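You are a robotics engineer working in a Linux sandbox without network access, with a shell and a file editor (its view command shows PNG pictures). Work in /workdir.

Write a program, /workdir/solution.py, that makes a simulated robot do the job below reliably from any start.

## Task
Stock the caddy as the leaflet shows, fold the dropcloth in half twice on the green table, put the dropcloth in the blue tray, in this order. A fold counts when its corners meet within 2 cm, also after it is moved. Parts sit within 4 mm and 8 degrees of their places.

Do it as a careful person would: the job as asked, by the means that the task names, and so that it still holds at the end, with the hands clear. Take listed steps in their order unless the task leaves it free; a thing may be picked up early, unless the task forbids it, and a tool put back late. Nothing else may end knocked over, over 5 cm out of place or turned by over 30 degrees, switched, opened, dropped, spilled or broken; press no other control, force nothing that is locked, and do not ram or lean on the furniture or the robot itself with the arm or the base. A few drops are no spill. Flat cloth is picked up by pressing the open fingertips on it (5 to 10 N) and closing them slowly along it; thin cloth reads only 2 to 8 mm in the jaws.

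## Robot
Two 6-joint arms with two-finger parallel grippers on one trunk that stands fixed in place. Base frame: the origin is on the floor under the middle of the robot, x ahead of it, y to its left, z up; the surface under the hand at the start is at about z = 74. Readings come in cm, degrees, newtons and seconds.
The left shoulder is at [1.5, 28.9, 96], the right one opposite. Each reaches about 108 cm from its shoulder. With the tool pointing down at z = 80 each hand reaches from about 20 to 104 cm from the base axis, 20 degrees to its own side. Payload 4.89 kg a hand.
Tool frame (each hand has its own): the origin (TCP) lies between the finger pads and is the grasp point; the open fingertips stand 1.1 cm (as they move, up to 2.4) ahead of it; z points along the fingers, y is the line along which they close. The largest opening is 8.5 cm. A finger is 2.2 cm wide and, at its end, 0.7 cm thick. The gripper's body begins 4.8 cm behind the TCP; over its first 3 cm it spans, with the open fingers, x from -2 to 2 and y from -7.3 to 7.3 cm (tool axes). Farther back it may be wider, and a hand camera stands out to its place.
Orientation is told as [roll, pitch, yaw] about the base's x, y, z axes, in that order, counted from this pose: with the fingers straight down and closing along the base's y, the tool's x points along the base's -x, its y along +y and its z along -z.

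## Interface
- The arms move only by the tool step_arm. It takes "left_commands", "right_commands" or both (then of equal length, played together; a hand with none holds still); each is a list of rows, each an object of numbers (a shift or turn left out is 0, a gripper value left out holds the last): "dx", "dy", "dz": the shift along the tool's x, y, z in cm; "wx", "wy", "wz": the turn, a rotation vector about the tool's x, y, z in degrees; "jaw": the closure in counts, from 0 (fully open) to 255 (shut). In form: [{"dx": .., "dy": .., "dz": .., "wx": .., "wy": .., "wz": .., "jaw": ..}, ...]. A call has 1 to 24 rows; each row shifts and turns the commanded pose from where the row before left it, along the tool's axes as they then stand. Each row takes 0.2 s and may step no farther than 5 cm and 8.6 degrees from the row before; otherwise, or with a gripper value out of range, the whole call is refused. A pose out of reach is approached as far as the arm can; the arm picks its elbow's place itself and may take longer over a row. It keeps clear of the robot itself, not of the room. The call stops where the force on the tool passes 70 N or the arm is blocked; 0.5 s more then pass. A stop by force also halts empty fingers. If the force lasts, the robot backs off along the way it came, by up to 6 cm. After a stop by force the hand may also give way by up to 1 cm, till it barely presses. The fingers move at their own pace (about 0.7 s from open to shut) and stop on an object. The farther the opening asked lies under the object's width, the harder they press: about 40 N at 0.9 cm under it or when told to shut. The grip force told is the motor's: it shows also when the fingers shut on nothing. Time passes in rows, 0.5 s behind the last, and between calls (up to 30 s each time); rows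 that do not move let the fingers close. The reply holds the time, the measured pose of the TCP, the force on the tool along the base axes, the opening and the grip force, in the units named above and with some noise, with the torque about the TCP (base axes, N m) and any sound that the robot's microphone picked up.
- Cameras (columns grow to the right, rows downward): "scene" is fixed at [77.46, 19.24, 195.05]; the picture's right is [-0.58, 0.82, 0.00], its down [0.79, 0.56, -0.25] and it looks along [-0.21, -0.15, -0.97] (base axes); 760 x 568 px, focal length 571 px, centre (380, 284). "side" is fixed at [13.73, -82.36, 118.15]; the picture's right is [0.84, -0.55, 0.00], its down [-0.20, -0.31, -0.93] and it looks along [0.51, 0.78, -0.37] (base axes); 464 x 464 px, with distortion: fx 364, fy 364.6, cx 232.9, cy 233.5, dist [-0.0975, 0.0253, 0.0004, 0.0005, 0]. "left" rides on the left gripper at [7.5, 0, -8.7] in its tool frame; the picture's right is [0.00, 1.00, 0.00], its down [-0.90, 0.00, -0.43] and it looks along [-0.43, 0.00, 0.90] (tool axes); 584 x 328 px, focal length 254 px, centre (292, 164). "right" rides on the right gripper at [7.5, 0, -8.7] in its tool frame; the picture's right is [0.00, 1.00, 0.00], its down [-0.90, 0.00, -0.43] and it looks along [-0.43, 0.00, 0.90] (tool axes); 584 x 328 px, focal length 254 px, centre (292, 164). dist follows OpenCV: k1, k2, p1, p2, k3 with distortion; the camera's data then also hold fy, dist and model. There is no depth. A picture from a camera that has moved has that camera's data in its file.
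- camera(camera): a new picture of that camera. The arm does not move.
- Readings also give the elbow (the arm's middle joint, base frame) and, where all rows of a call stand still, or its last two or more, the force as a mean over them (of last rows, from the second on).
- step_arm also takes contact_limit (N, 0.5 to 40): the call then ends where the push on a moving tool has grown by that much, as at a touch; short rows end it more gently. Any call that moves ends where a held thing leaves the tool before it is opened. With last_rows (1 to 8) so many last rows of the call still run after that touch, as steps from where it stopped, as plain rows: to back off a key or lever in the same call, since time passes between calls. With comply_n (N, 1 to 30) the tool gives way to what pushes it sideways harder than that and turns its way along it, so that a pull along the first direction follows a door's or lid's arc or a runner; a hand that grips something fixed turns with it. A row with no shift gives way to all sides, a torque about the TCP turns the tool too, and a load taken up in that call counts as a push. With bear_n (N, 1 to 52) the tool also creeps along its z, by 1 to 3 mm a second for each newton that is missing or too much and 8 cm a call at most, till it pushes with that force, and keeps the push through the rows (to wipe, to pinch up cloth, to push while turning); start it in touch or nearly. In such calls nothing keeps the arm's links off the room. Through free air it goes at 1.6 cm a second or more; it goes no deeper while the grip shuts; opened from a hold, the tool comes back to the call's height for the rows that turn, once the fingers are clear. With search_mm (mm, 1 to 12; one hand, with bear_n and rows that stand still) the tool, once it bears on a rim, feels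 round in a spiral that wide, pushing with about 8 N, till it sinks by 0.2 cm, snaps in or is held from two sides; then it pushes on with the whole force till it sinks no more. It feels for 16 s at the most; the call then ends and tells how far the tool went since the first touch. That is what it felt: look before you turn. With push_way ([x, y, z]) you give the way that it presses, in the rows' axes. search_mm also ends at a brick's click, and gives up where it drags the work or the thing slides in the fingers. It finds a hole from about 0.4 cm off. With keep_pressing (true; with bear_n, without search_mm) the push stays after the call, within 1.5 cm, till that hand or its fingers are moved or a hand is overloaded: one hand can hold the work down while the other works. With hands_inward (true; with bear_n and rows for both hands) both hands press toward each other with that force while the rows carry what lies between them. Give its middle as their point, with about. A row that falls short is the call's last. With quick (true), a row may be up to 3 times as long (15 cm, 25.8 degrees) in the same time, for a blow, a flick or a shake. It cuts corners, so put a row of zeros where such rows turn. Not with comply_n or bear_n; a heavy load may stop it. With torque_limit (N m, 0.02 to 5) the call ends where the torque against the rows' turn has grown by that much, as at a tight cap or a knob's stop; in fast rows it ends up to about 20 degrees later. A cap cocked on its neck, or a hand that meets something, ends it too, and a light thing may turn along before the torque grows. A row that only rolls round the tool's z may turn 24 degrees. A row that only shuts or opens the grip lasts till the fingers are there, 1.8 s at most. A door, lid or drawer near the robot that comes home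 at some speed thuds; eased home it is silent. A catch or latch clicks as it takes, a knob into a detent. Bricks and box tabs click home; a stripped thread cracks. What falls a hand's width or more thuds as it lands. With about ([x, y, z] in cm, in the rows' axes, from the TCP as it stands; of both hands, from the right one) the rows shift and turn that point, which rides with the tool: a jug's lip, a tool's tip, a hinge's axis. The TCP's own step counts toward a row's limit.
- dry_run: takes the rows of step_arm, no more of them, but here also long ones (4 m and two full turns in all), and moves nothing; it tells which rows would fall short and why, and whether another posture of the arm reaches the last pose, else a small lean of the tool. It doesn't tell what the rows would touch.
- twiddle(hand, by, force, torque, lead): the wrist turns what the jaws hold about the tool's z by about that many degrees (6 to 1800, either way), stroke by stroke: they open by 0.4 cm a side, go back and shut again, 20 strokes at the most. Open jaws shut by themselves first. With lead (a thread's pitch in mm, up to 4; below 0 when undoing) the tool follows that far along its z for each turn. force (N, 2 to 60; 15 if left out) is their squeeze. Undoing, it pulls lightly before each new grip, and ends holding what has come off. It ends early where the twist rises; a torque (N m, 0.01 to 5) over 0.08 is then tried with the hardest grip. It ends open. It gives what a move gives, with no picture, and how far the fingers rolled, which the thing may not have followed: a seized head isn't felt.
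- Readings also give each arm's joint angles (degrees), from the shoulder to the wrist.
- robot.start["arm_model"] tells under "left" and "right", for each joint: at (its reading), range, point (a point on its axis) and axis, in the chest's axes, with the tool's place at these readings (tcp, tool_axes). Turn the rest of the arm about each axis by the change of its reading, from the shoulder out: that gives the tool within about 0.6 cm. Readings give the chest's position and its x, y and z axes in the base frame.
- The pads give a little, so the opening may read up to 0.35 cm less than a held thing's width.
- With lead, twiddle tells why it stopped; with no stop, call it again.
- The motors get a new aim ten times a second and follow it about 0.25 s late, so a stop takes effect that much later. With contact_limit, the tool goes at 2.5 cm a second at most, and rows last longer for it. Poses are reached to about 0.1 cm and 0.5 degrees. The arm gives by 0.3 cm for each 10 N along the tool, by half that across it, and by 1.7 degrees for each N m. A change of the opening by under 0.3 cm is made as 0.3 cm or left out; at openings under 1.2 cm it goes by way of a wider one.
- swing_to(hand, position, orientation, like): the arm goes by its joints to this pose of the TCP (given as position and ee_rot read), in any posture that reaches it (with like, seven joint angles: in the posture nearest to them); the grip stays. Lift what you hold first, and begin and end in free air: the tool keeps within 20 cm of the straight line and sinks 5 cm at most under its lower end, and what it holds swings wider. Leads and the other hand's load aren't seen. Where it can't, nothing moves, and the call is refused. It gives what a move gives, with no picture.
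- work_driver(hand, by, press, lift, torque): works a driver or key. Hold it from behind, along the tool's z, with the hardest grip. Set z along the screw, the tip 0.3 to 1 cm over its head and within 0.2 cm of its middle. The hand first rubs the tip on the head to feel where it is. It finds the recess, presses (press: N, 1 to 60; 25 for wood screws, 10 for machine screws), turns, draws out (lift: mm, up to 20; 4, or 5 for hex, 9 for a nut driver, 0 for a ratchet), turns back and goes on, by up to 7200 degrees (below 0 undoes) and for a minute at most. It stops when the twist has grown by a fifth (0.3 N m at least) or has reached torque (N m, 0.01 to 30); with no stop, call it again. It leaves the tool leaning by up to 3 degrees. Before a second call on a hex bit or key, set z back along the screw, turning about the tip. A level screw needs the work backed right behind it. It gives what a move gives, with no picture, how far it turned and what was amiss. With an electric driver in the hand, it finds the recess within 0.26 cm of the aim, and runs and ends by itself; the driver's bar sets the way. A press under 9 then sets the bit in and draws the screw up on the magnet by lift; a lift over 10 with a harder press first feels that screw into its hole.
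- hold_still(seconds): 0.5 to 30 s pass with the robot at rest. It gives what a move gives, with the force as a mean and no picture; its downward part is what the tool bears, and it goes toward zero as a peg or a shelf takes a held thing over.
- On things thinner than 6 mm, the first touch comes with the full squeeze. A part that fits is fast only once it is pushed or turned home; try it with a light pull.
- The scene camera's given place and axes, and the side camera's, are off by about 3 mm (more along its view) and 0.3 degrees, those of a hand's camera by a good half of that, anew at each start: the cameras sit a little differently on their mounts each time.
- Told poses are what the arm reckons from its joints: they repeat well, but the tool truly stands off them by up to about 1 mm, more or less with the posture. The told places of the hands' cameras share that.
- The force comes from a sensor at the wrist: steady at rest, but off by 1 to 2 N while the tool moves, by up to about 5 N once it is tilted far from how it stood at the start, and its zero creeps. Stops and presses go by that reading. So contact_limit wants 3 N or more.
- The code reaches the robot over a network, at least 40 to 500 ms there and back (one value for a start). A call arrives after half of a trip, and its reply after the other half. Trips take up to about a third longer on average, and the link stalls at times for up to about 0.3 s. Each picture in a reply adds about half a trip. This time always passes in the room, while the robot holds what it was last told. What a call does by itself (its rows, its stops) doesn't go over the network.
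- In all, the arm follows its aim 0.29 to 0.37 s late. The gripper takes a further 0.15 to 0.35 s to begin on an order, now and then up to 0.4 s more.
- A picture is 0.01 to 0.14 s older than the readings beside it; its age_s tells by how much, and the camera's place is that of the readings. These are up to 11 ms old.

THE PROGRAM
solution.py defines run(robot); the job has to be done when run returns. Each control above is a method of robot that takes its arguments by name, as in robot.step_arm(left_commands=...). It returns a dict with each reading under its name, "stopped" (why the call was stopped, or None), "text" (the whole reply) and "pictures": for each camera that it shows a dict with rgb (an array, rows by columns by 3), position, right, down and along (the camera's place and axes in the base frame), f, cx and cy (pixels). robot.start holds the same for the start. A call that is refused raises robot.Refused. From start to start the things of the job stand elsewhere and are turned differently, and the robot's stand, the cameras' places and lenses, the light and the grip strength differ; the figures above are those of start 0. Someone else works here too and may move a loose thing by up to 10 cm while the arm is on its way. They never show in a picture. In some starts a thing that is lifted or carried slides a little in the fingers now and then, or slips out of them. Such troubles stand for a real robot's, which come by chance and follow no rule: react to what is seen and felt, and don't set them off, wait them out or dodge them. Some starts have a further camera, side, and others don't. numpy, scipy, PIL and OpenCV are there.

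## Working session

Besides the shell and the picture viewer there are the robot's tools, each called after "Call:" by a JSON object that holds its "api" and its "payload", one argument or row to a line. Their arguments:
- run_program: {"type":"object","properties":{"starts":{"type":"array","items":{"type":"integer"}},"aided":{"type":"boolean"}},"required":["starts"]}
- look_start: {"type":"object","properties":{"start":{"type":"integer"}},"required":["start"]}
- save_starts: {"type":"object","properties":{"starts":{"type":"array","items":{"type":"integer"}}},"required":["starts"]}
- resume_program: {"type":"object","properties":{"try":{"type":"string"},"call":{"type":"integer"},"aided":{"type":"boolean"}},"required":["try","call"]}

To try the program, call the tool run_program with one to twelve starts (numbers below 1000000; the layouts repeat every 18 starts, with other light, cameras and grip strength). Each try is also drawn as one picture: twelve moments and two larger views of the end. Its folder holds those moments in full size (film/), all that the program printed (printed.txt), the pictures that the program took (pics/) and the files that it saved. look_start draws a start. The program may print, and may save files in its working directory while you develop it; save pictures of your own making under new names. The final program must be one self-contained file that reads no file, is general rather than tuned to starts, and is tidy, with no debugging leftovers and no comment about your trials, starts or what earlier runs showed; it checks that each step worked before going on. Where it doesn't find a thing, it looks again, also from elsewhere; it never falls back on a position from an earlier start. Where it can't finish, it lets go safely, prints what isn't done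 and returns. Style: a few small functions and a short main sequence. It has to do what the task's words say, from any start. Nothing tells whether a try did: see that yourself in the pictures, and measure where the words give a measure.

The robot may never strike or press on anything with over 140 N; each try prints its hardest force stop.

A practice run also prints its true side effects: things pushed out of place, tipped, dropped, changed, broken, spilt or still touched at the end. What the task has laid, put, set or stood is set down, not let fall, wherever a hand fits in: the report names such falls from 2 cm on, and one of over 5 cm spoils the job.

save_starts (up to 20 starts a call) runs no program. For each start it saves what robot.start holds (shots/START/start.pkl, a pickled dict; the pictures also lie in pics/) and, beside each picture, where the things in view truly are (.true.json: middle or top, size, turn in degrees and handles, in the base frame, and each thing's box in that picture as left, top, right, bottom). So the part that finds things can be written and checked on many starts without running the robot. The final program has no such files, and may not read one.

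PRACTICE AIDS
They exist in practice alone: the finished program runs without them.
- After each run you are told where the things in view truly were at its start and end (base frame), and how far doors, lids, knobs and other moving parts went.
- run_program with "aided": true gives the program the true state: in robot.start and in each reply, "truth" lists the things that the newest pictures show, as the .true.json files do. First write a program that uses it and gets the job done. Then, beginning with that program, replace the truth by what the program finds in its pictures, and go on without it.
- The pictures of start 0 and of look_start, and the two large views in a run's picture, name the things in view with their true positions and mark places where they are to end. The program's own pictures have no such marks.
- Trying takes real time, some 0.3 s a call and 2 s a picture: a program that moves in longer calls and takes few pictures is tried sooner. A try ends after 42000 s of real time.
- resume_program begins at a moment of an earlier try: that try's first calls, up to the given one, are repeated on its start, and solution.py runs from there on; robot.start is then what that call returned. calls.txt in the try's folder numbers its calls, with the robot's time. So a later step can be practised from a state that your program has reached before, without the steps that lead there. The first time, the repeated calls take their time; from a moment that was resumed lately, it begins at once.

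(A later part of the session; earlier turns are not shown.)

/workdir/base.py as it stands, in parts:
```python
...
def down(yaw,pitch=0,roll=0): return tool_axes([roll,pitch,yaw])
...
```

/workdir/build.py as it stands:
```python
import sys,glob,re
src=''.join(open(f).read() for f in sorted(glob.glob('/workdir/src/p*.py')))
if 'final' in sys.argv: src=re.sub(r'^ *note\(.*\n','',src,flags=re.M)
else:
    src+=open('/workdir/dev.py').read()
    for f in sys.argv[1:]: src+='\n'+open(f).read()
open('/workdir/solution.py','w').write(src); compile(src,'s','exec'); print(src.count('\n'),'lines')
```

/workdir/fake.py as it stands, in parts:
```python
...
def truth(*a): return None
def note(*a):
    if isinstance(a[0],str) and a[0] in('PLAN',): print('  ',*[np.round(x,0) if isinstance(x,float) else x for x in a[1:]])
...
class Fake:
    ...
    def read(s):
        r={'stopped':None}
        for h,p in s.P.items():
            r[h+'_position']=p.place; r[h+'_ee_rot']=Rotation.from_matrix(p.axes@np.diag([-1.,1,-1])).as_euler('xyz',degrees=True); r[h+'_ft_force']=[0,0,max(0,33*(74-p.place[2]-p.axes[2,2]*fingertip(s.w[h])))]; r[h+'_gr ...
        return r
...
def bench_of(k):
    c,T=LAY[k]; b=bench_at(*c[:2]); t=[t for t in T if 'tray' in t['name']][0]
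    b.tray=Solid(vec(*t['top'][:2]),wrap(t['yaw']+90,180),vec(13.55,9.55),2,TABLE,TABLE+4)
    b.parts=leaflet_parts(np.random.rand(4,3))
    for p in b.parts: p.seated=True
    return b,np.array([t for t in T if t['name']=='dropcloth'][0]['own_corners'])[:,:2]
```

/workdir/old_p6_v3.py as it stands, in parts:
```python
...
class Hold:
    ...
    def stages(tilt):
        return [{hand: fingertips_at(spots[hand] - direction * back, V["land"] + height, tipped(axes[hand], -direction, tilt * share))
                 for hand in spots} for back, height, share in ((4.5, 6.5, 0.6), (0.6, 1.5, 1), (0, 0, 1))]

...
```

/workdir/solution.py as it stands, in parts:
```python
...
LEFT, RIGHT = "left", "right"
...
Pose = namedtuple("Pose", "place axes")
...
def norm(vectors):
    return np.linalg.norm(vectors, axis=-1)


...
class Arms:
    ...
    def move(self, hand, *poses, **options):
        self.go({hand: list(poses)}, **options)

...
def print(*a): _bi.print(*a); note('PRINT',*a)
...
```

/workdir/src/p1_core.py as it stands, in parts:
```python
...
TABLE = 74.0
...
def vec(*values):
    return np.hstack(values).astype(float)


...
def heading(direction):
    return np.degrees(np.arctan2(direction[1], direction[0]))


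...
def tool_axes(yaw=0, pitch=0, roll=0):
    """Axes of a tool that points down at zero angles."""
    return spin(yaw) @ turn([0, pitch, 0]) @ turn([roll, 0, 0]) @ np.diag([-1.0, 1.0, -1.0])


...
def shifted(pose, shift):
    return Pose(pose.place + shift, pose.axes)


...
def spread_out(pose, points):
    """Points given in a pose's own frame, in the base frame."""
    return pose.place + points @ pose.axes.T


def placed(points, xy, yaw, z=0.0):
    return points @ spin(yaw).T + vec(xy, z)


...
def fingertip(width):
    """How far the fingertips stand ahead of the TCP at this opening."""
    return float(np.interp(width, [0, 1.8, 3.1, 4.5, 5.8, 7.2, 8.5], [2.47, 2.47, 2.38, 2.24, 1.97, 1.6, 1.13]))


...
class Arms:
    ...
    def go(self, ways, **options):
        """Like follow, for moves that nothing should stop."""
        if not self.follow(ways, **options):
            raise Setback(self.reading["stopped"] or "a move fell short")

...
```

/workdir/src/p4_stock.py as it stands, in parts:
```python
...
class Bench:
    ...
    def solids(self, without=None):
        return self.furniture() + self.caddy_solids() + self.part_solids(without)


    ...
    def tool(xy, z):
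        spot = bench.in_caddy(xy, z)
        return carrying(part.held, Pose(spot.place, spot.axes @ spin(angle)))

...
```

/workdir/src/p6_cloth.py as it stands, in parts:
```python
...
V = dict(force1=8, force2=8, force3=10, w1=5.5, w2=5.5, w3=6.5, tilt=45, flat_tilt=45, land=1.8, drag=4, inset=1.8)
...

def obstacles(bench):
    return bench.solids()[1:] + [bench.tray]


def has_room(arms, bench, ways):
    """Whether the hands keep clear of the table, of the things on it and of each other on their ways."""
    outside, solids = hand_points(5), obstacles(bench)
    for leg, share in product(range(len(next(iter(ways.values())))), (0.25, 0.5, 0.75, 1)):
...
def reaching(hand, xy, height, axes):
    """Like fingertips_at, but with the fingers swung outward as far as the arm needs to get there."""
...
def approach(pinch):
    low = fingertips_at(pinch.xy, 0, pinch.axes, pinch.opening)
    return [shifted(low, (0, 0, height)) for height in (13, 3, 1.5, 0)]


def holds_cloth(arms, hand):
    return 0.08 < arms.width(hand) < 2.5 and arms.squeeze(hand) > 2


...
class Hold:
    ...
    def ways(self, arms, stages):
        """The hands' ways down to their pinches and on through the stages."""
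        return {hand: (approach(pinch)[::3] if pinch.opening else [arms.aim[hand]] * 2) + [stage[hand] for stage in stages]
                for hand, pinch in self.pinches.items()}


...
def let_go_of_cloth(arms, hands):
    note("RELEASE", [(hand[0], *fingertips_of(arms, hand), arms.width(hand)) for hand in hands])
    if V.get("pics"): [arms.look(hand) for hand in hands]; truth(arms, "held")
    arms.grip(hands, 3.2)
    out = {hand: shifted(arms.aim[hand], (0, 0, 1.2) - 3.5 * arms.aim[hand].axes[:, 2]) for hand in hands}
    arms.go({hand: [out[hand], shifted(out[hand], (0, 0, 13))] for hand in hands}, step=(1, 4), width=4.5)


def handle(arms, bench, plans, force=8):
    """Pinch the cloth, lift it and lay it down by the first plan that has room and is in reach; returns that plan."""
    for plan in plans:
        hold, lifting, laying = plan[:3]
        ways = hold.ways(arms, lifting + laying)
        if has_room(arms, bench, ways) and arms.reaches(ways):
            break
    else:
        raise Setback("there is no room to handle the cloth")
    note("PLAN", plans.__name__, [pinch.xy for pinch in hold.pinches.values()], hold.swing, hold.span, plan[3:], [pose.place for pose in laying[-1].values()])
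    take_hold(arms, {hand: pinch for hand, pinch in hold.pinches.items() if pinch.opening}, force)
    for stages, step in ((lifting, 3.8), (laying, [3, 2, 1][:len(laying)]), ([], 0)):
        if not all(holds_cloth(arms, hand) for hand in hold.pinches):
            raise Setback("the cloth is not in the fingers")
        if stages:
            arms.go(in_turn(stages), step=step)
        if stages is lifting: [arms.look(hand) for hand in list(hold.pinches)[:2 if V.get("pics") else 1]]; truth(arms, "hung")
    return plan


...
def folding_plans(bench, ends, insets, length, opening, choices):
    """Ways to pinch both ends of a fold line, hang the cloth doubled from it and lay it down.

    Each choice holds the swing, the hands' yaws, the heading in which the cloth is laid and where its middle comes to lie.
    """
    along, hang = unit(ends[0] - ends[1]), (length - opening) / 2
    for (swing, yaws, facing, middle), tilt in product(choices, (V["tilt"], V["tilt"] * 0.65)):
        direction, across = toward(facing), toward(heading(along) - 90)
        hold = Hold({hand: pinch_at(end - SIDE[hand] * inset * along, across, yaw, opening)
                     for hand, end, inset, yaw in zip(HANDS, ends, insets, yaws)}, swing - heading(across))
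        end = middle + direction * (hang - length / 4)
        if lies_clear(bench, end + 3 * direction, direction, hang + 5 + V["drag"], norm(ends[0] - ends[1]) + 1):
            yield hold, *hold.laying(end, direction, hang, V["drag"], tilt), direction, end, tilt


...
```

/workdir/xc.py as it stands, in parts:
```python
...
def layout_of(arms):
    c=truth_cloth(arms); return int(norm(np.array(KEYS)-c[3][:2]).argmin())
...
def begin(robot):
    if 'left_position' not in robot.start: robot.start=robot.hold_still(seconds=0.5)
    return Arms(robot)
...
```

```bash
cd /workdir; python3 - <<'E'
s=open('src/p6_cloth.py').read()
s=s.replace('''def obstacles(bench):
    return bench.solids()[1:] + [bench.tray]
''','''def obstacles(bench):
    """The things on the table; of the tray, its four walls."""
    half = bench.tray.half + bench.tray.radius
    walls = [bench.tray._replace(xy=placed(vec(side * (half - 0.3) * axis, 0), bench.tray.xy, bench.tray.yaw)[:2],
                                 half=(half - 0.3) * axis[::-1], radius=0.3) for axis in np.eye(2) for side in (-1, 1)]
    return bench.solids()[1:] + walls
''')
s=s.replace('''        return {hand: (approach(pinch)[::3] if pinch.opening else [arms.aim[hand]] * 2) + [stage[hand] for stage in stages]
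                for hand, pinch in self.pinches.items()}
''','''        return {hand: (approach(pinch)[::3] if pinch.opening else [arms.aim[hand]] * 2) + [stage[hand] for stage in stages]
                + retreat(hand, stages[-1][hand]) for hand, pinch in self.pinches.items()}
''')
s=s.replace('''def holds_cloth(''','''def retreat(hand, tool):
    """The way out of the cloth that a hand has laid down."""
    out = shifted(tool, (0, 0, 1.2) - 3.5 * tool.axes[:, 2])
    x, y, z = spread_out(out, vec(0, 0, fingertip(0)))
    return [out, reaching(hand, vec(x, y), z - TABLE + 12, tool_axes(heading(tool.axes[:, 1]) - 90))]


def holds_cloth(''')
s=s.replace('''    out = {hand: shifted(arms.aim[hand], (0, 0, 1.2) - 3.5 * arms.aim[hand].axes[:, 2]) for hand in hands}
    arms.go({hand: [out[hand], shifted(out[hand], (0, 0, 13))] for hand in hands}, step=(1, 4), width=4.5)
''','''    arms.go({hand: retreat(hand, arms.aim[hand]) for hand in hands}, step=(1, 3), width=4.5)
''')
s=s.replace('''product(choices, (V["tilt"], V["tilt"] * 0.65)):''','''[(choice, V["tilt"] * share) for share in (1, 0.65, 0.3) for choice in choices]:''')
open('src/p6_cloth.py','w').write(s)
s=open('fake.py').read().replace('vec(13.55,9.55)','vec(14.3,10.3)'); open('fake.py','w').write(s)
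E
(python3 t31.py 0 1 2 3 4 5 6 7 8 > /tmp/a.txt 2>&1 & python3 t31.py 9 10 11 12 13 14 15 16 17 > /tmp/b.txt 2>&1; wait); cat /tmp/a.txt /tmp/b.txt | sed 's/array//g; s/, dtype=float32//g; s/  */ /g' | grep -v "^\[\|trailing_plans\|stretching_plans\|ok 0" | cut -c1-170
```

```text
LAYOUT 0 [ 44. -28.] lane 37.93251392062898
 spreading_plans [([51.09, 6.69]), ([ 73. , -11.03])] -44.0 29.0 (([0.99, 0.12]), ([82., 20.]), 0, 0) [([80.27, 34.1 , 78.27]), ([83.51, 5.76, 78.28])]
 folding_plans [([59.31, 32.48]), ([63. , 2.4])] -97.0 30.0 (([0., 1.]), ([52. , 18.75]), 45) [([66.96, 20.5 , 77.55]), ([37.04, 20.5 , 77.55])]
 folding_plans [([52., 19.]), ([52. , -1.7])] 0.0 21.0 (([1., 0.]), ([56. , 12.93]), 45) [([57.75, 23.08, 77.55]), ([57.75, 2.78, 77.55])]
 carrying_plans [([50. , 22.68])] -72.0 0.0 (([0.95, 0.31]), ([65.88, 53.01]), 32) [([67.13, 53.41, 78.49])]
Traceback (most recent call last):
 File "/workdir/t31.py", line 24, in <module>
 attempt('carry',carry,arms,b,rect(vec(np.clip(50,b.caddy[0]+5,b.caddy[0]+12),lane(b)+3),17.5,25),vec(*side),tail,True)
 ~~~~~~~^^^^^^^^^^^^^^^^^^^^^^^^^^^^^^^^^^^^^^^^^^^^^^^^^^^^^^^^^^^^^^^^^^^^^^^^^^^^^^^^^^^^^^^^^^^^^^^^^^^^^^^^^^^^^^^
 File "/workdir/t31.py", line 5, in attempt
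 try: r=f(*a); print(name,'ok',len(R.fails),'time',round((R.rows-n)*0.2)); return r
 ~^^^^
 File "/workdir/src/p6_cloth.py", line 404, in carry
 handle(arms, bench, carrying_plans(bench, sheet, side, tail, into_tray), V["force3"])
 ~~~~~~^^^^^^^^^^^^^^^^^^^^^^^^^^^^^^^^^^^^^^^^^^^^^^^^^^^^^^^^^^^^^^^^^^^^^^^^^^^^^^^
 File "/workdir/src/p6_cloth.py", line 253, in handle
 arms.go(in_turn(stages), step=step)
 ~~~~~~~^^^^^^^^^^^^^^^^^^^^^^^^^^^^
 File "/workdir/src/p1_core.py", line 250, in go
 if not self.follow(ways, **options):
 ~~~~~~~~~~~^^^^^^^^^^^^^^^^^
 File "/workdir/src/p1_core.py", line 225, in follow
 for leg, stride in enumerate(np.broadcast_to(step, len(next(iter(ways.values()))))):
 ~~~~~~~~~~~~~~~^^^^^^^^^^^^^^^^^^^^^^^^^^^^^^^^^^^^^^
ValueError: operands could not be broadcast together with remapped shapes [original->remapped]: (3,) and requested shape (4,)
LAYOUT 9 [ 49. -38.] lane 39.457899509478025
 spreading_plans [([56.09, -3.31]), ([ 78. , -21.03])] -51.0 29.0 (([1., 0.]), ([87., 8.]), 0, 0) [([87. , 22.21, 78.27]), ([87. , -6.21, 78.27])]
 folding_plans [([66. , 23.27]), ([66. , -7.27])] -90.0 31.0 (([0., 1.]), ([56. , 8.75]), 45) [([71.07, 10.5 , 77.55]), ([40.93, 10.5 , 77.55])]
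 folding_plans [([56., 9.]), ([ 56. , -11.7])] 0.0 21.0 (([1., 0.]), ([60. , 4.46]), 45) [([61.75, 14.61, 77.55]), ([61.75, -5.69, 77.55])]
 carrying_plans [([54. , 14.21])] -79.0 0.0 (([0.98, 0.19]), ([62.78, 43.74]), 32) [([64.07, 43.99, 78.49])]
Traceback (most recent call last):
 File "/workdir/t31.py", line 24, in <module>
 attempt('carry',carry,arms,b,rect(vec(np.clip(50,b.caddy[0]+5,b.caddy[0]+12),lane(b)+3),17.5,25),vec(*side),tail,True)
 ~~~~~~~^^^^^^^^^^^^^^^^^^^^^^^^^^^^^^^^^^^^^^^^^^^^^^^^^^^^^^^^^^^^^^^^^^^^^^^^^^^^^^^^^^^^^^^^^^^^^^^^^^^^^^^^^^^^^^^
 File "/workdir/t31.py", line 5, in attempt
 try: r=f(*a); print(name,'ok',len(R.fails),'time',round((R.rows-n)*0.2)); return r
 ~^^^^
 File "/workdir/src/p6_cloth.py", line 404, in carry
 handle(arms, bench, carrying_plans(bench, sheet, side, tail, into_tray), V["force3"])
 ~~~~~~^^^^^^^^^^^^^^^^^^^^^^^^^^^^^^^^^^^^^^^^^^^^^^^^^^^^^^^^^^^^^^^^^^^^^^^^^^^^^^^
 File "/workdir/src/p6_cloth.py", line 253, in handle
 arms.go(in_turn(stages), step=step)
 ~~~~~~~^^^^^^^^^^^^^^^^^^^^^^^^^^^^
 File "/workdir/src/p1_core.py", line 250, in go
 if not self.follow(ways, **options):
 ~~~~~~~~~~~^^^^^^^^^^^^^^^^^
 File "/workdir/src/p1_core.py", line 225, in follow
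 for leg, stride in enumerate(np.broadcast_to(step, len(next(iter(ways.values()))))):
 ~~~~~~~~~~~~~~~^^^^^^^^^^^^^^^^^^^^^^^^^^^^^^^^^^^^^^
ValueError: operands could not be broadcast together with remapped shapes [original->remapped]: (3,) and requested shape (4,)
```

```bash
cd /workdir; sed -i 's/(laying, \[3, 2, 1\]\[:len(laying)\])/(laying, [3, 3, 2, 1][-len(laying):])/' src/p6_cloth.py
(python3 t31.py 0 1 2 3 4 5 6 7 8 > /tmp/a.txt 2>&1 & python3 t31.py 9 10 11 12 13 14 15 16 17 > /tmp/b.txt 2>&1; wait); cat /tmp/a.txt /tmp/b.txt | sed 's/array//g; s/, dtype=float32//g; s/  */ /g; s/[][()]//g; s/_plans//' | grep -v "^ *[0-9]\|trailing\|stretching\|ok " | awk '/carrying/{n++; if(n%4!=1) next} /LAYOUT/{n=0} {print}' | cut -c1-130
```

```text
LAYOUT 0  44. -28. lane 37.93251392062898
 spreading 51.09, 6.69,  73. , -11.03 -44.0 29.0 0.99, 0.12, 82., 20., 0, 0 80.27, 34.1 , 78.27, 83.51, 5.76, 78.28
 folding 59.31, 32.48, 63. , 2.4 -97.0 30.0 0., 1., 52. , 18.75, 45 66.96, 20.5 , 77.55, 37.04, 20.5 , 77.55
 folding 52., 19., 52. , -1.7 0.0 21.0 1., 0., 56. , 12.93, 45 57.75, 23.08, 77.55, 57.75, 2.78, 77.55
 carrying 50. , 22.68 -72.0 0.0 0.95, 0.31, 65.88, 53.01, 32 67.13, 53.41, 78.49
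LAYOUT 1  54. -23. lane 41.0
 spreading 61.09, 11.69, 83. , -6.03 -51.0 29.0 1., 0., 92., 23., 0, 0 92. , 37.21, 78.27, 91.13, 8.28, 78.12
 folding 71. , 38.27, 71. , 7.73 -90.0 31.0 0., 1., 61. , 23.75, 29.25 76.07, 24.96, 77.96, 45.93, 24.96, 77.96
 folding 61., 24., 61. , 3.3 0.0 21.0 -1., 0., 53., 21., 45 51.25, 31.15, 77.55, 51.25, 10.85, 77.55
 carrying 59. , 30.75 -86.0 0.0 1. , 0.07, 81.18, 67.15, 20 82.03, 67.21, 78.72
LAYOUT 2  34. -23. lane 39.033426214062466
 spreading 41.09, 11.69, 63. , -6.03 -51.0 29.0 1., 0., 72., 23., 0, 0 72. , 37.21, 78.27, 72. , 8.79, 78.27
 folding 51. , 38.27, 51. , 7.73 -90.0 31.0 0., 1., 47. , 21.75, 45 62.07, 23.5 , 77.55, 31.93, 23.5 , 77.55
 folding 47., 24., 47. , 3.3 0.0 21.0 1., 0., 52. , 19.03, 45 53.75, 29.18, 77.55, 53.75, 8.88, 77.55
 carrying 46. , 28.78 70.0 0.0 -0.94, 0.34, 44.89, 60.82, 32 43.66, 61.27, 78.49
LAYOUT 3  39. -33. lane 38.21308330334235
 spreading 46.09, 1.69,  68. , -16.03 -51.0 29.0 1., 0., 74., 11., 0, 0 74. , 25.21, 78.27, 74. , -3.21, 78.27
 folding 53. , 26.27, 53. , -4.27 -90.0 31.0 0., 1., 52. , 13.75, 45 67.07, 15.5 , 77.55, 36.93, 15.5 , 77.55
 folding 52., 14., 52. , -6.7 0.0 21.0 1., 0., 56. , 8.21, 45 57.75, 18.36, 77.55, 57.75, -1.94, 77.55
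 carrying 50. , 17.96 85.0 0.0 -1. , 0.09, 51.32, 44.07, 32 50.02, 44.18, 78.49
LAYOUT 4  39. -28. lane 41.0
 spreading 46.09, 6.69,  68. , -11.03 -51.0 29.0 1., 0., 77., 18., 0, 0 77. , 32.21, 78.27, 77. , 3.79, 78.27
 folding 56. , 33.27, 56. , 2.73 -90.0 31.0 0., 1., 52. , 18.75, 45 67.07, 20.5 , 77.55, 36.93, 20.5 , 77.55
 folding 52., 19., 52. , -1.7 0.0 21.0 1., 0., 56., 16., 45 57.75, 26.15, 77.55, 57.75, 5.85, 77.55
 carrying 50. , 25.75 88.0 0.0 -1. , 0.03, 45.8 , 54.03, 32 44.5 , 54.07, 78.49
LAYOUT 5  39. -38. lane 41.0
 spreading 46.09, -3.31,  68. , -21.03 -51.0 29.0 1., 0., 77., 8., 0, 0 77. , 22.21, 78.27, 77. , -6.21, 78.27
 folding 56. , 23.27, 56. , -7.27 -90.0 31.0 0., 1., 52. , 8.75, 45 67.07, 10.5 , 77.55, 36.93, 10.5 , 77.55
 folding 52., 9.,  52. , -11.7 0.0 21.0 1., 0., 56., 6., 45 57.75, 16.15, 77.55, 57.75, -4.15, 77.55
 carrying 50. , 15.75 79.0 0.0 -0.98, 0.19, 41.82, 50.34, 20 40.99, 50.5 , 78.72
LAYOUT 6  54. -33. lane 40.43178336785375
 spreading 61.09, 1.68,  83. , -16.04 -51.0 29.0 1., 0., 92., 13., 0, 0 92. , 27.21, 78.27, 91.54, -1.43, 78.27
 folding 71. , 28.27, 71. , -2.27 -90.0 31.0 0., 1., 61. , 13.75, 45 76.07, 15.5 , 77.55, 45.93, 15.5 , 77.55
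 folding 61., 14., 61. , -6.7 0.0 21.0 -1., 0., 53. , 10.43, 45 51.25, 20.58, 77.55, 51.25, 0.28, 77.55
 carrying 59. , 20.18 -84.0 0.0 0.99, 0.1 , 79.16, 48.88, 32 80.47, 49.02, 78.49
LAYOUT 7  39. -33. lane 39.735896357337026
 spreading 46.09, 1.69,  68. , -16.03 -51.0 29.0 1., 0., 77., 13., 0, 0 77. , 27.21, 78.27, 77. , -1.21, 78.27
 folding 56. , 28.27, 56. , -2.27 -90.0 31.0 0., 1., 52. , 13.75, 45 67.07, 15.5 , 77.55, 36.93, 15.5 , 77.55
 folding 52., 14., 52. , -6.7 0.0 21.0 1., 0., 56. , 9.74, 45 57.75, 19.89, 77.55, 57.75, -0.41, 77.55
 carrying 50. , 19.49 -73.0 0.0 0.96, 0.29, 54.62, 51.3 , 32 55.87, 51.68, 78.49
LAYOUT 8  49. -33. lane 40.55443645407991
 spreading 56.09, 1.69,  78. , -16.03 -51.0 29.0 1., 0., 87., 13., 0, 0 87. , 27.21, 78.27, 86.88, -1.26, 78.28
 folding 66. , 28.27, 66. , -2.27 -90.0 31.0 0., 1., 56. , 13.75, 45 71.07, 15.5 , 77.55, 40.93, 15.5 , 77.55
 folding 56., 14., 56. , -6.7 0.0 21.0 1., 0., 60. , 10.55, 45 61.75, 20.7 , 77.55, 61.75, 0.4 , 77.55
 carrying 54. , 20.3 67.0 0.0 -0.92, 0.39, 57.52, 54.74, 32 56.31, 55.25, 78.49
LAYOUT 9  49. -38. lane 39.457899509478025
 spreading 56.09, -3.31,  78. , -21.03 -51.0 29.0 1., 0., 87., 8., 0, 0 87. , 22.21, 78.27, 87. , -6.21, 78.27
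 folding 66. , 23.27, 66. , -7.27 -90.0 31.0 0., 1., 56. , 8.75, 45 71.07, 10.5 , 77.55, 40.93, 10.5 , 77.55
 folding 56., 9.,  56. , -11.7 0.0 21.0 1., 0., 60. , 4.46, 45 61.75, 14.61, 77.55, 61.75, -5.69, 77.55
 carrying 54. , 14.21 -79.0 0.0 0.98, 0.19, 62.78, 43.74, 32 64.07, 43.99, 78.49
LAYOUT 10  54. -38. lane 37.08589635733703
 spreading 61.09, -3.32,  83. , -21.04 -37.0 29.0 0.97, 0.24, 92., 10., 0, 0 88.56, 23.78, 78.27, 94.74, -4.08, 78.32
 folding 67.96, 19.63, 75.29, -9.79 -104.0 30.0 0., 1., 61. , 8.75, 45 75.96, 10.5 , 77.55, 46.04, 10.5 , 77.55
 folding 61., 9.,  61. , -11.7 0.0 21.0 1., 0., 65. , 2.09, 45 66.75, 12.24, 77.55, 66.75, -8.06, 77.55
 carrying 59. , 11.84 -73.0 0.0 0.96, 0.29, 68.62, 41. , 32 69.87, 41.38, 78.49
LAYOUT 11  44. -33. lane 41.0
 spreading 51.09, 1.69,  73. , -16.03 -51.0 29.0 1., 0., 82., 13., 0, 0 82. , 27.21, 78.27, 82. , -1.21, 78.27
 folding 61. , 28.27, 61. , -2.27 -90.0 31.0 0., 1., 52. , 13.75, 45 67.07, 15.5 , 77.55, 36.93, 15.5 , 77.55
 folding 52., 14., 52. , -6.7 0.0 21.0 1., 0., 56., 11., 45 57.75, 21.15, 77.55, 57.75, 0.85, 77.55
 carrying 50. , 20.75 -89.0 0.0 1. , 0.02, 69.8 , 49.71, 32 71.11, 49.74, 78.49
LAYOUT 12  54. -48. lane 41.0
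 spreading  61.09, -13.33,  83. , -31.05 -51.0 29.0 1., 0., 92., -2., 0, 0 91.88, 12.25, 78.29,  91.88, -16.24, 78.29
 folding 71. , 13.27,  71. , -17.27 -90.0 31.0 0., 1., 61. , -1.25, 45 76.07, 0.5 , 77.55, 45.93, 0.5 , 77.55
 folding 61., -1.,  61. , -21.7 0.0 21.0 1., 0., 65., -4., 45 66.75, 6.15, 77.55,  66.75, -14.15, 77.55
 carrying 59. , 5.75 -90.0 0.0 1., 0., 68. , 36.6, 32 69.31, 36.6 , 78.49
LAYOUT 13  39. -48. lane 41.0
 spreading  46.09, -13.31,  68. , -31.03 -51.0 29.0 1., 0., 77., -2., 0, 0 77. , 12.21, 78.27,  77. , -16.21, 78.27
 folding 56. , 13.27,  56. , -17.27 -90.0 31.0 0., 1., 52. , -1.25, 45 67.07, 0.5 , 77.55, 36.93, 0.5 , 77.55
 folding 52., -1.,  52. , -21.7 0.0 21.0 1., 0., 56., -4., 45 57.75, 6.15, 77.55,  57.75, -14.15, 77.55
 carrying 50. , 5.75 -87.0 0.0 1. , 0.05, 61.89, 35.04, 32 63.2 , 35.11, 78.49
LAYOUT 14  49. -33. lane 41.0
 spreading 56.09, 1.69,  78. , -16.03 -51.0 29.0 1., 0., 87., 13., 0, 0 87. , 27.21, 78.27, 86.88, -1.26, 78.28
 folding 66. , 28.27, 66. , -2.27 -90.0 31.0 0., 1., 56. , 13.75, 45 71.07, 15.5 , 77.55, 40.93, 15.5 , 77.55
 folding 56., 14., 56. , -6.7 0.0 21.0 1., 0., 60., 11., 45 61.75, 21.15, 77.55, 61.75, 0.85, 77.55
 carrying 54. , 20.75 85.0 0.0 -1. , 0.09, 55.12, 54.67, 32 53.82, 54.78, 78.49
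LAYOUT 15  39. -48. lane 39.98778158824801
 spreading  46.09, -13.31,  68. , -31.03 -51.0 29.0 1., 0., 77., -2., 0, 0 77. , 12.21, 78.27,  77. , -16.21, 78.27
 folding 56. , 13.27,  56. , -17.27 -90.0 31.0 0., 1., 52. , -1.25, 45 67.07, 0.5 , 77.55, 36.93, 0.5 , 77.55
 folding 52., -1.,  52. , -21.7 0.0 21.0 1., 0., 56. , -5.01, 45 57.75, 5.14, 77.55,  57.75, -15.16, 77.55
 carrying 50. , 4.74 69.0 0.0 -0.93, 0.36, 52.43, 38.03, 32 51.21, 38.5 , 78.49
LAYOUT 16  44. -38. lane 41.0
 spreading 51.09, -3.31,  73. , -21.03 -51.0 29.0 1., 0., 82., 8., 0, 0 82. , 22.21, 78.27, 82. , -6.21, 78.27
 folding 61. , 23.27, 61. , -7.27 -90.0 31.0 0., 1., 52. , 8.75, 45 67.07, 10.5 , 77.55, 36.93, 10.5 , 77.55
 folding 52., 9.,  52. , -11.7 0.0 21.0 1., 0., 56., 6., 45 57.75, 16.15, 77.55, 57.75, -4.15, 77.55
 carrying 50. , 15.75 -84.0 0.0 0.99, 0.1 , 69.46, 45.88, 32 70.77, 46.02, 78.49
LAYOUT 17  44. -33. lane 41.0
 spreading 51.09, 1.69,  73. , -16.03 -51.0 29.0 1., 0., 82., 13., 0, 0 82. , 27.21, 78.27, 82. , -1.21, 78.27
 folding 61. , 28.27, 61. , -2.27 -90.0 31.0 0., 1., 52. , 13.75, 45 67.07, 15.5 , 77.55, 36.93, 15.5 , 77.55
 folding 52., 14., 52. , -6.7 0.0 21.0 1., 0., 56., 11., 45 57.75, 21.15, 77.55, 57.75, 0.85, 77.55
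 carrying 50. , 20.75 -88.0 0.0 1. , 0.03, 72. , 53.63, 32 73.3 , 53.67, 78.49
```

```bash
cd /workdir; cat > x2.py <<'E'
import traceback
def guarded(name,f,*a):
    try:
        r=f(*a); return True if r is None else r
    except Exception as e:
        note('EXC',name,traceback.format_exc()); _bi.print('EXC',name,str(e)[:70]); return None
def score(arms,tag):
    c=truth(arms,tag)
    if c is None: return
    D=norm(c[:,None]-c); np.fill_diagonal(D,99); note('SCORE',tag,'pairs',D.min(1),'all',norm(c[:,None]-c).max()); _bi.print(tag,np.round(D.min(1).max(),1),np.round(norm(c[:,None]-c).max(),1))
    return norm(c[:,None]-c).max()
def run(robot):
    arms=begin(robot); k=layout_of(arms); i=[12,13,14,15,16,0,1,2,4,6,9,10,3,5,7,8,11,17].index(k)
    V.update(w1=(5.5,4.8,6.2)[i%3],w2=(5.5,6.5)[i//3%2],tilt=(45,30,45,15)[i%4],land=(1.8,2.8)[i//2%2],drag=(4,1)[i//6%2],flat_tilt=0)
    note('V',k,V)
    arms.move(LEFT, Pose(vec(45, 45, 108), tool_axes()))
    bench=guarded('study',study_bench,arms)
    if bench is None: return
    guarded('stock',stock_caddy,arms,bench); note('STOCKED',[p.seated for p in bench.parts])
    if not guarded('tray',find_tray,arms,bench): return
    if not guarded('fold1',fold_once,arms,bench): return
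    V['pics']=1
    sheet=guarded('look',look_at_cloth,arms,bench); score(arms,'F1')
    d=guarded('fold2',fold_across,arms,bench,sheet)
    if d is None: guarded('put',put_down,arms,bench); return
    sheet=guarded('look',look_at_cloth,arms,bench); score(arms,'F2')
    variants=[(vec(0,1),-0.5),(vec(0,1),1.2),(d,-0.5),(vec(0,-1),1.2)]; variants=variants[i%4:]+variants[:i%4]
    for j,(side,tail) in enumerate([variants[0],variants[1+i//4%3],variants[0]]):
        note('VARIANT',side,tail)
        if not guarded('carry',carry,arms,bench,sheet,side,tail,j==2): guarded('put',put_down,arms,bench)
        if j<2: sheet=guarded('look',look_at_cloth,arms,bench)
        else: guarded('end',look_down,arms,{LEFT:bench.tray.xy},35)
        score(arms,'C%d'%j)
E
python3 build.py xc.py x2.py; python3 -m pyflakes solution.py 2>/dev/null | head
```

```text
1634 lines
```

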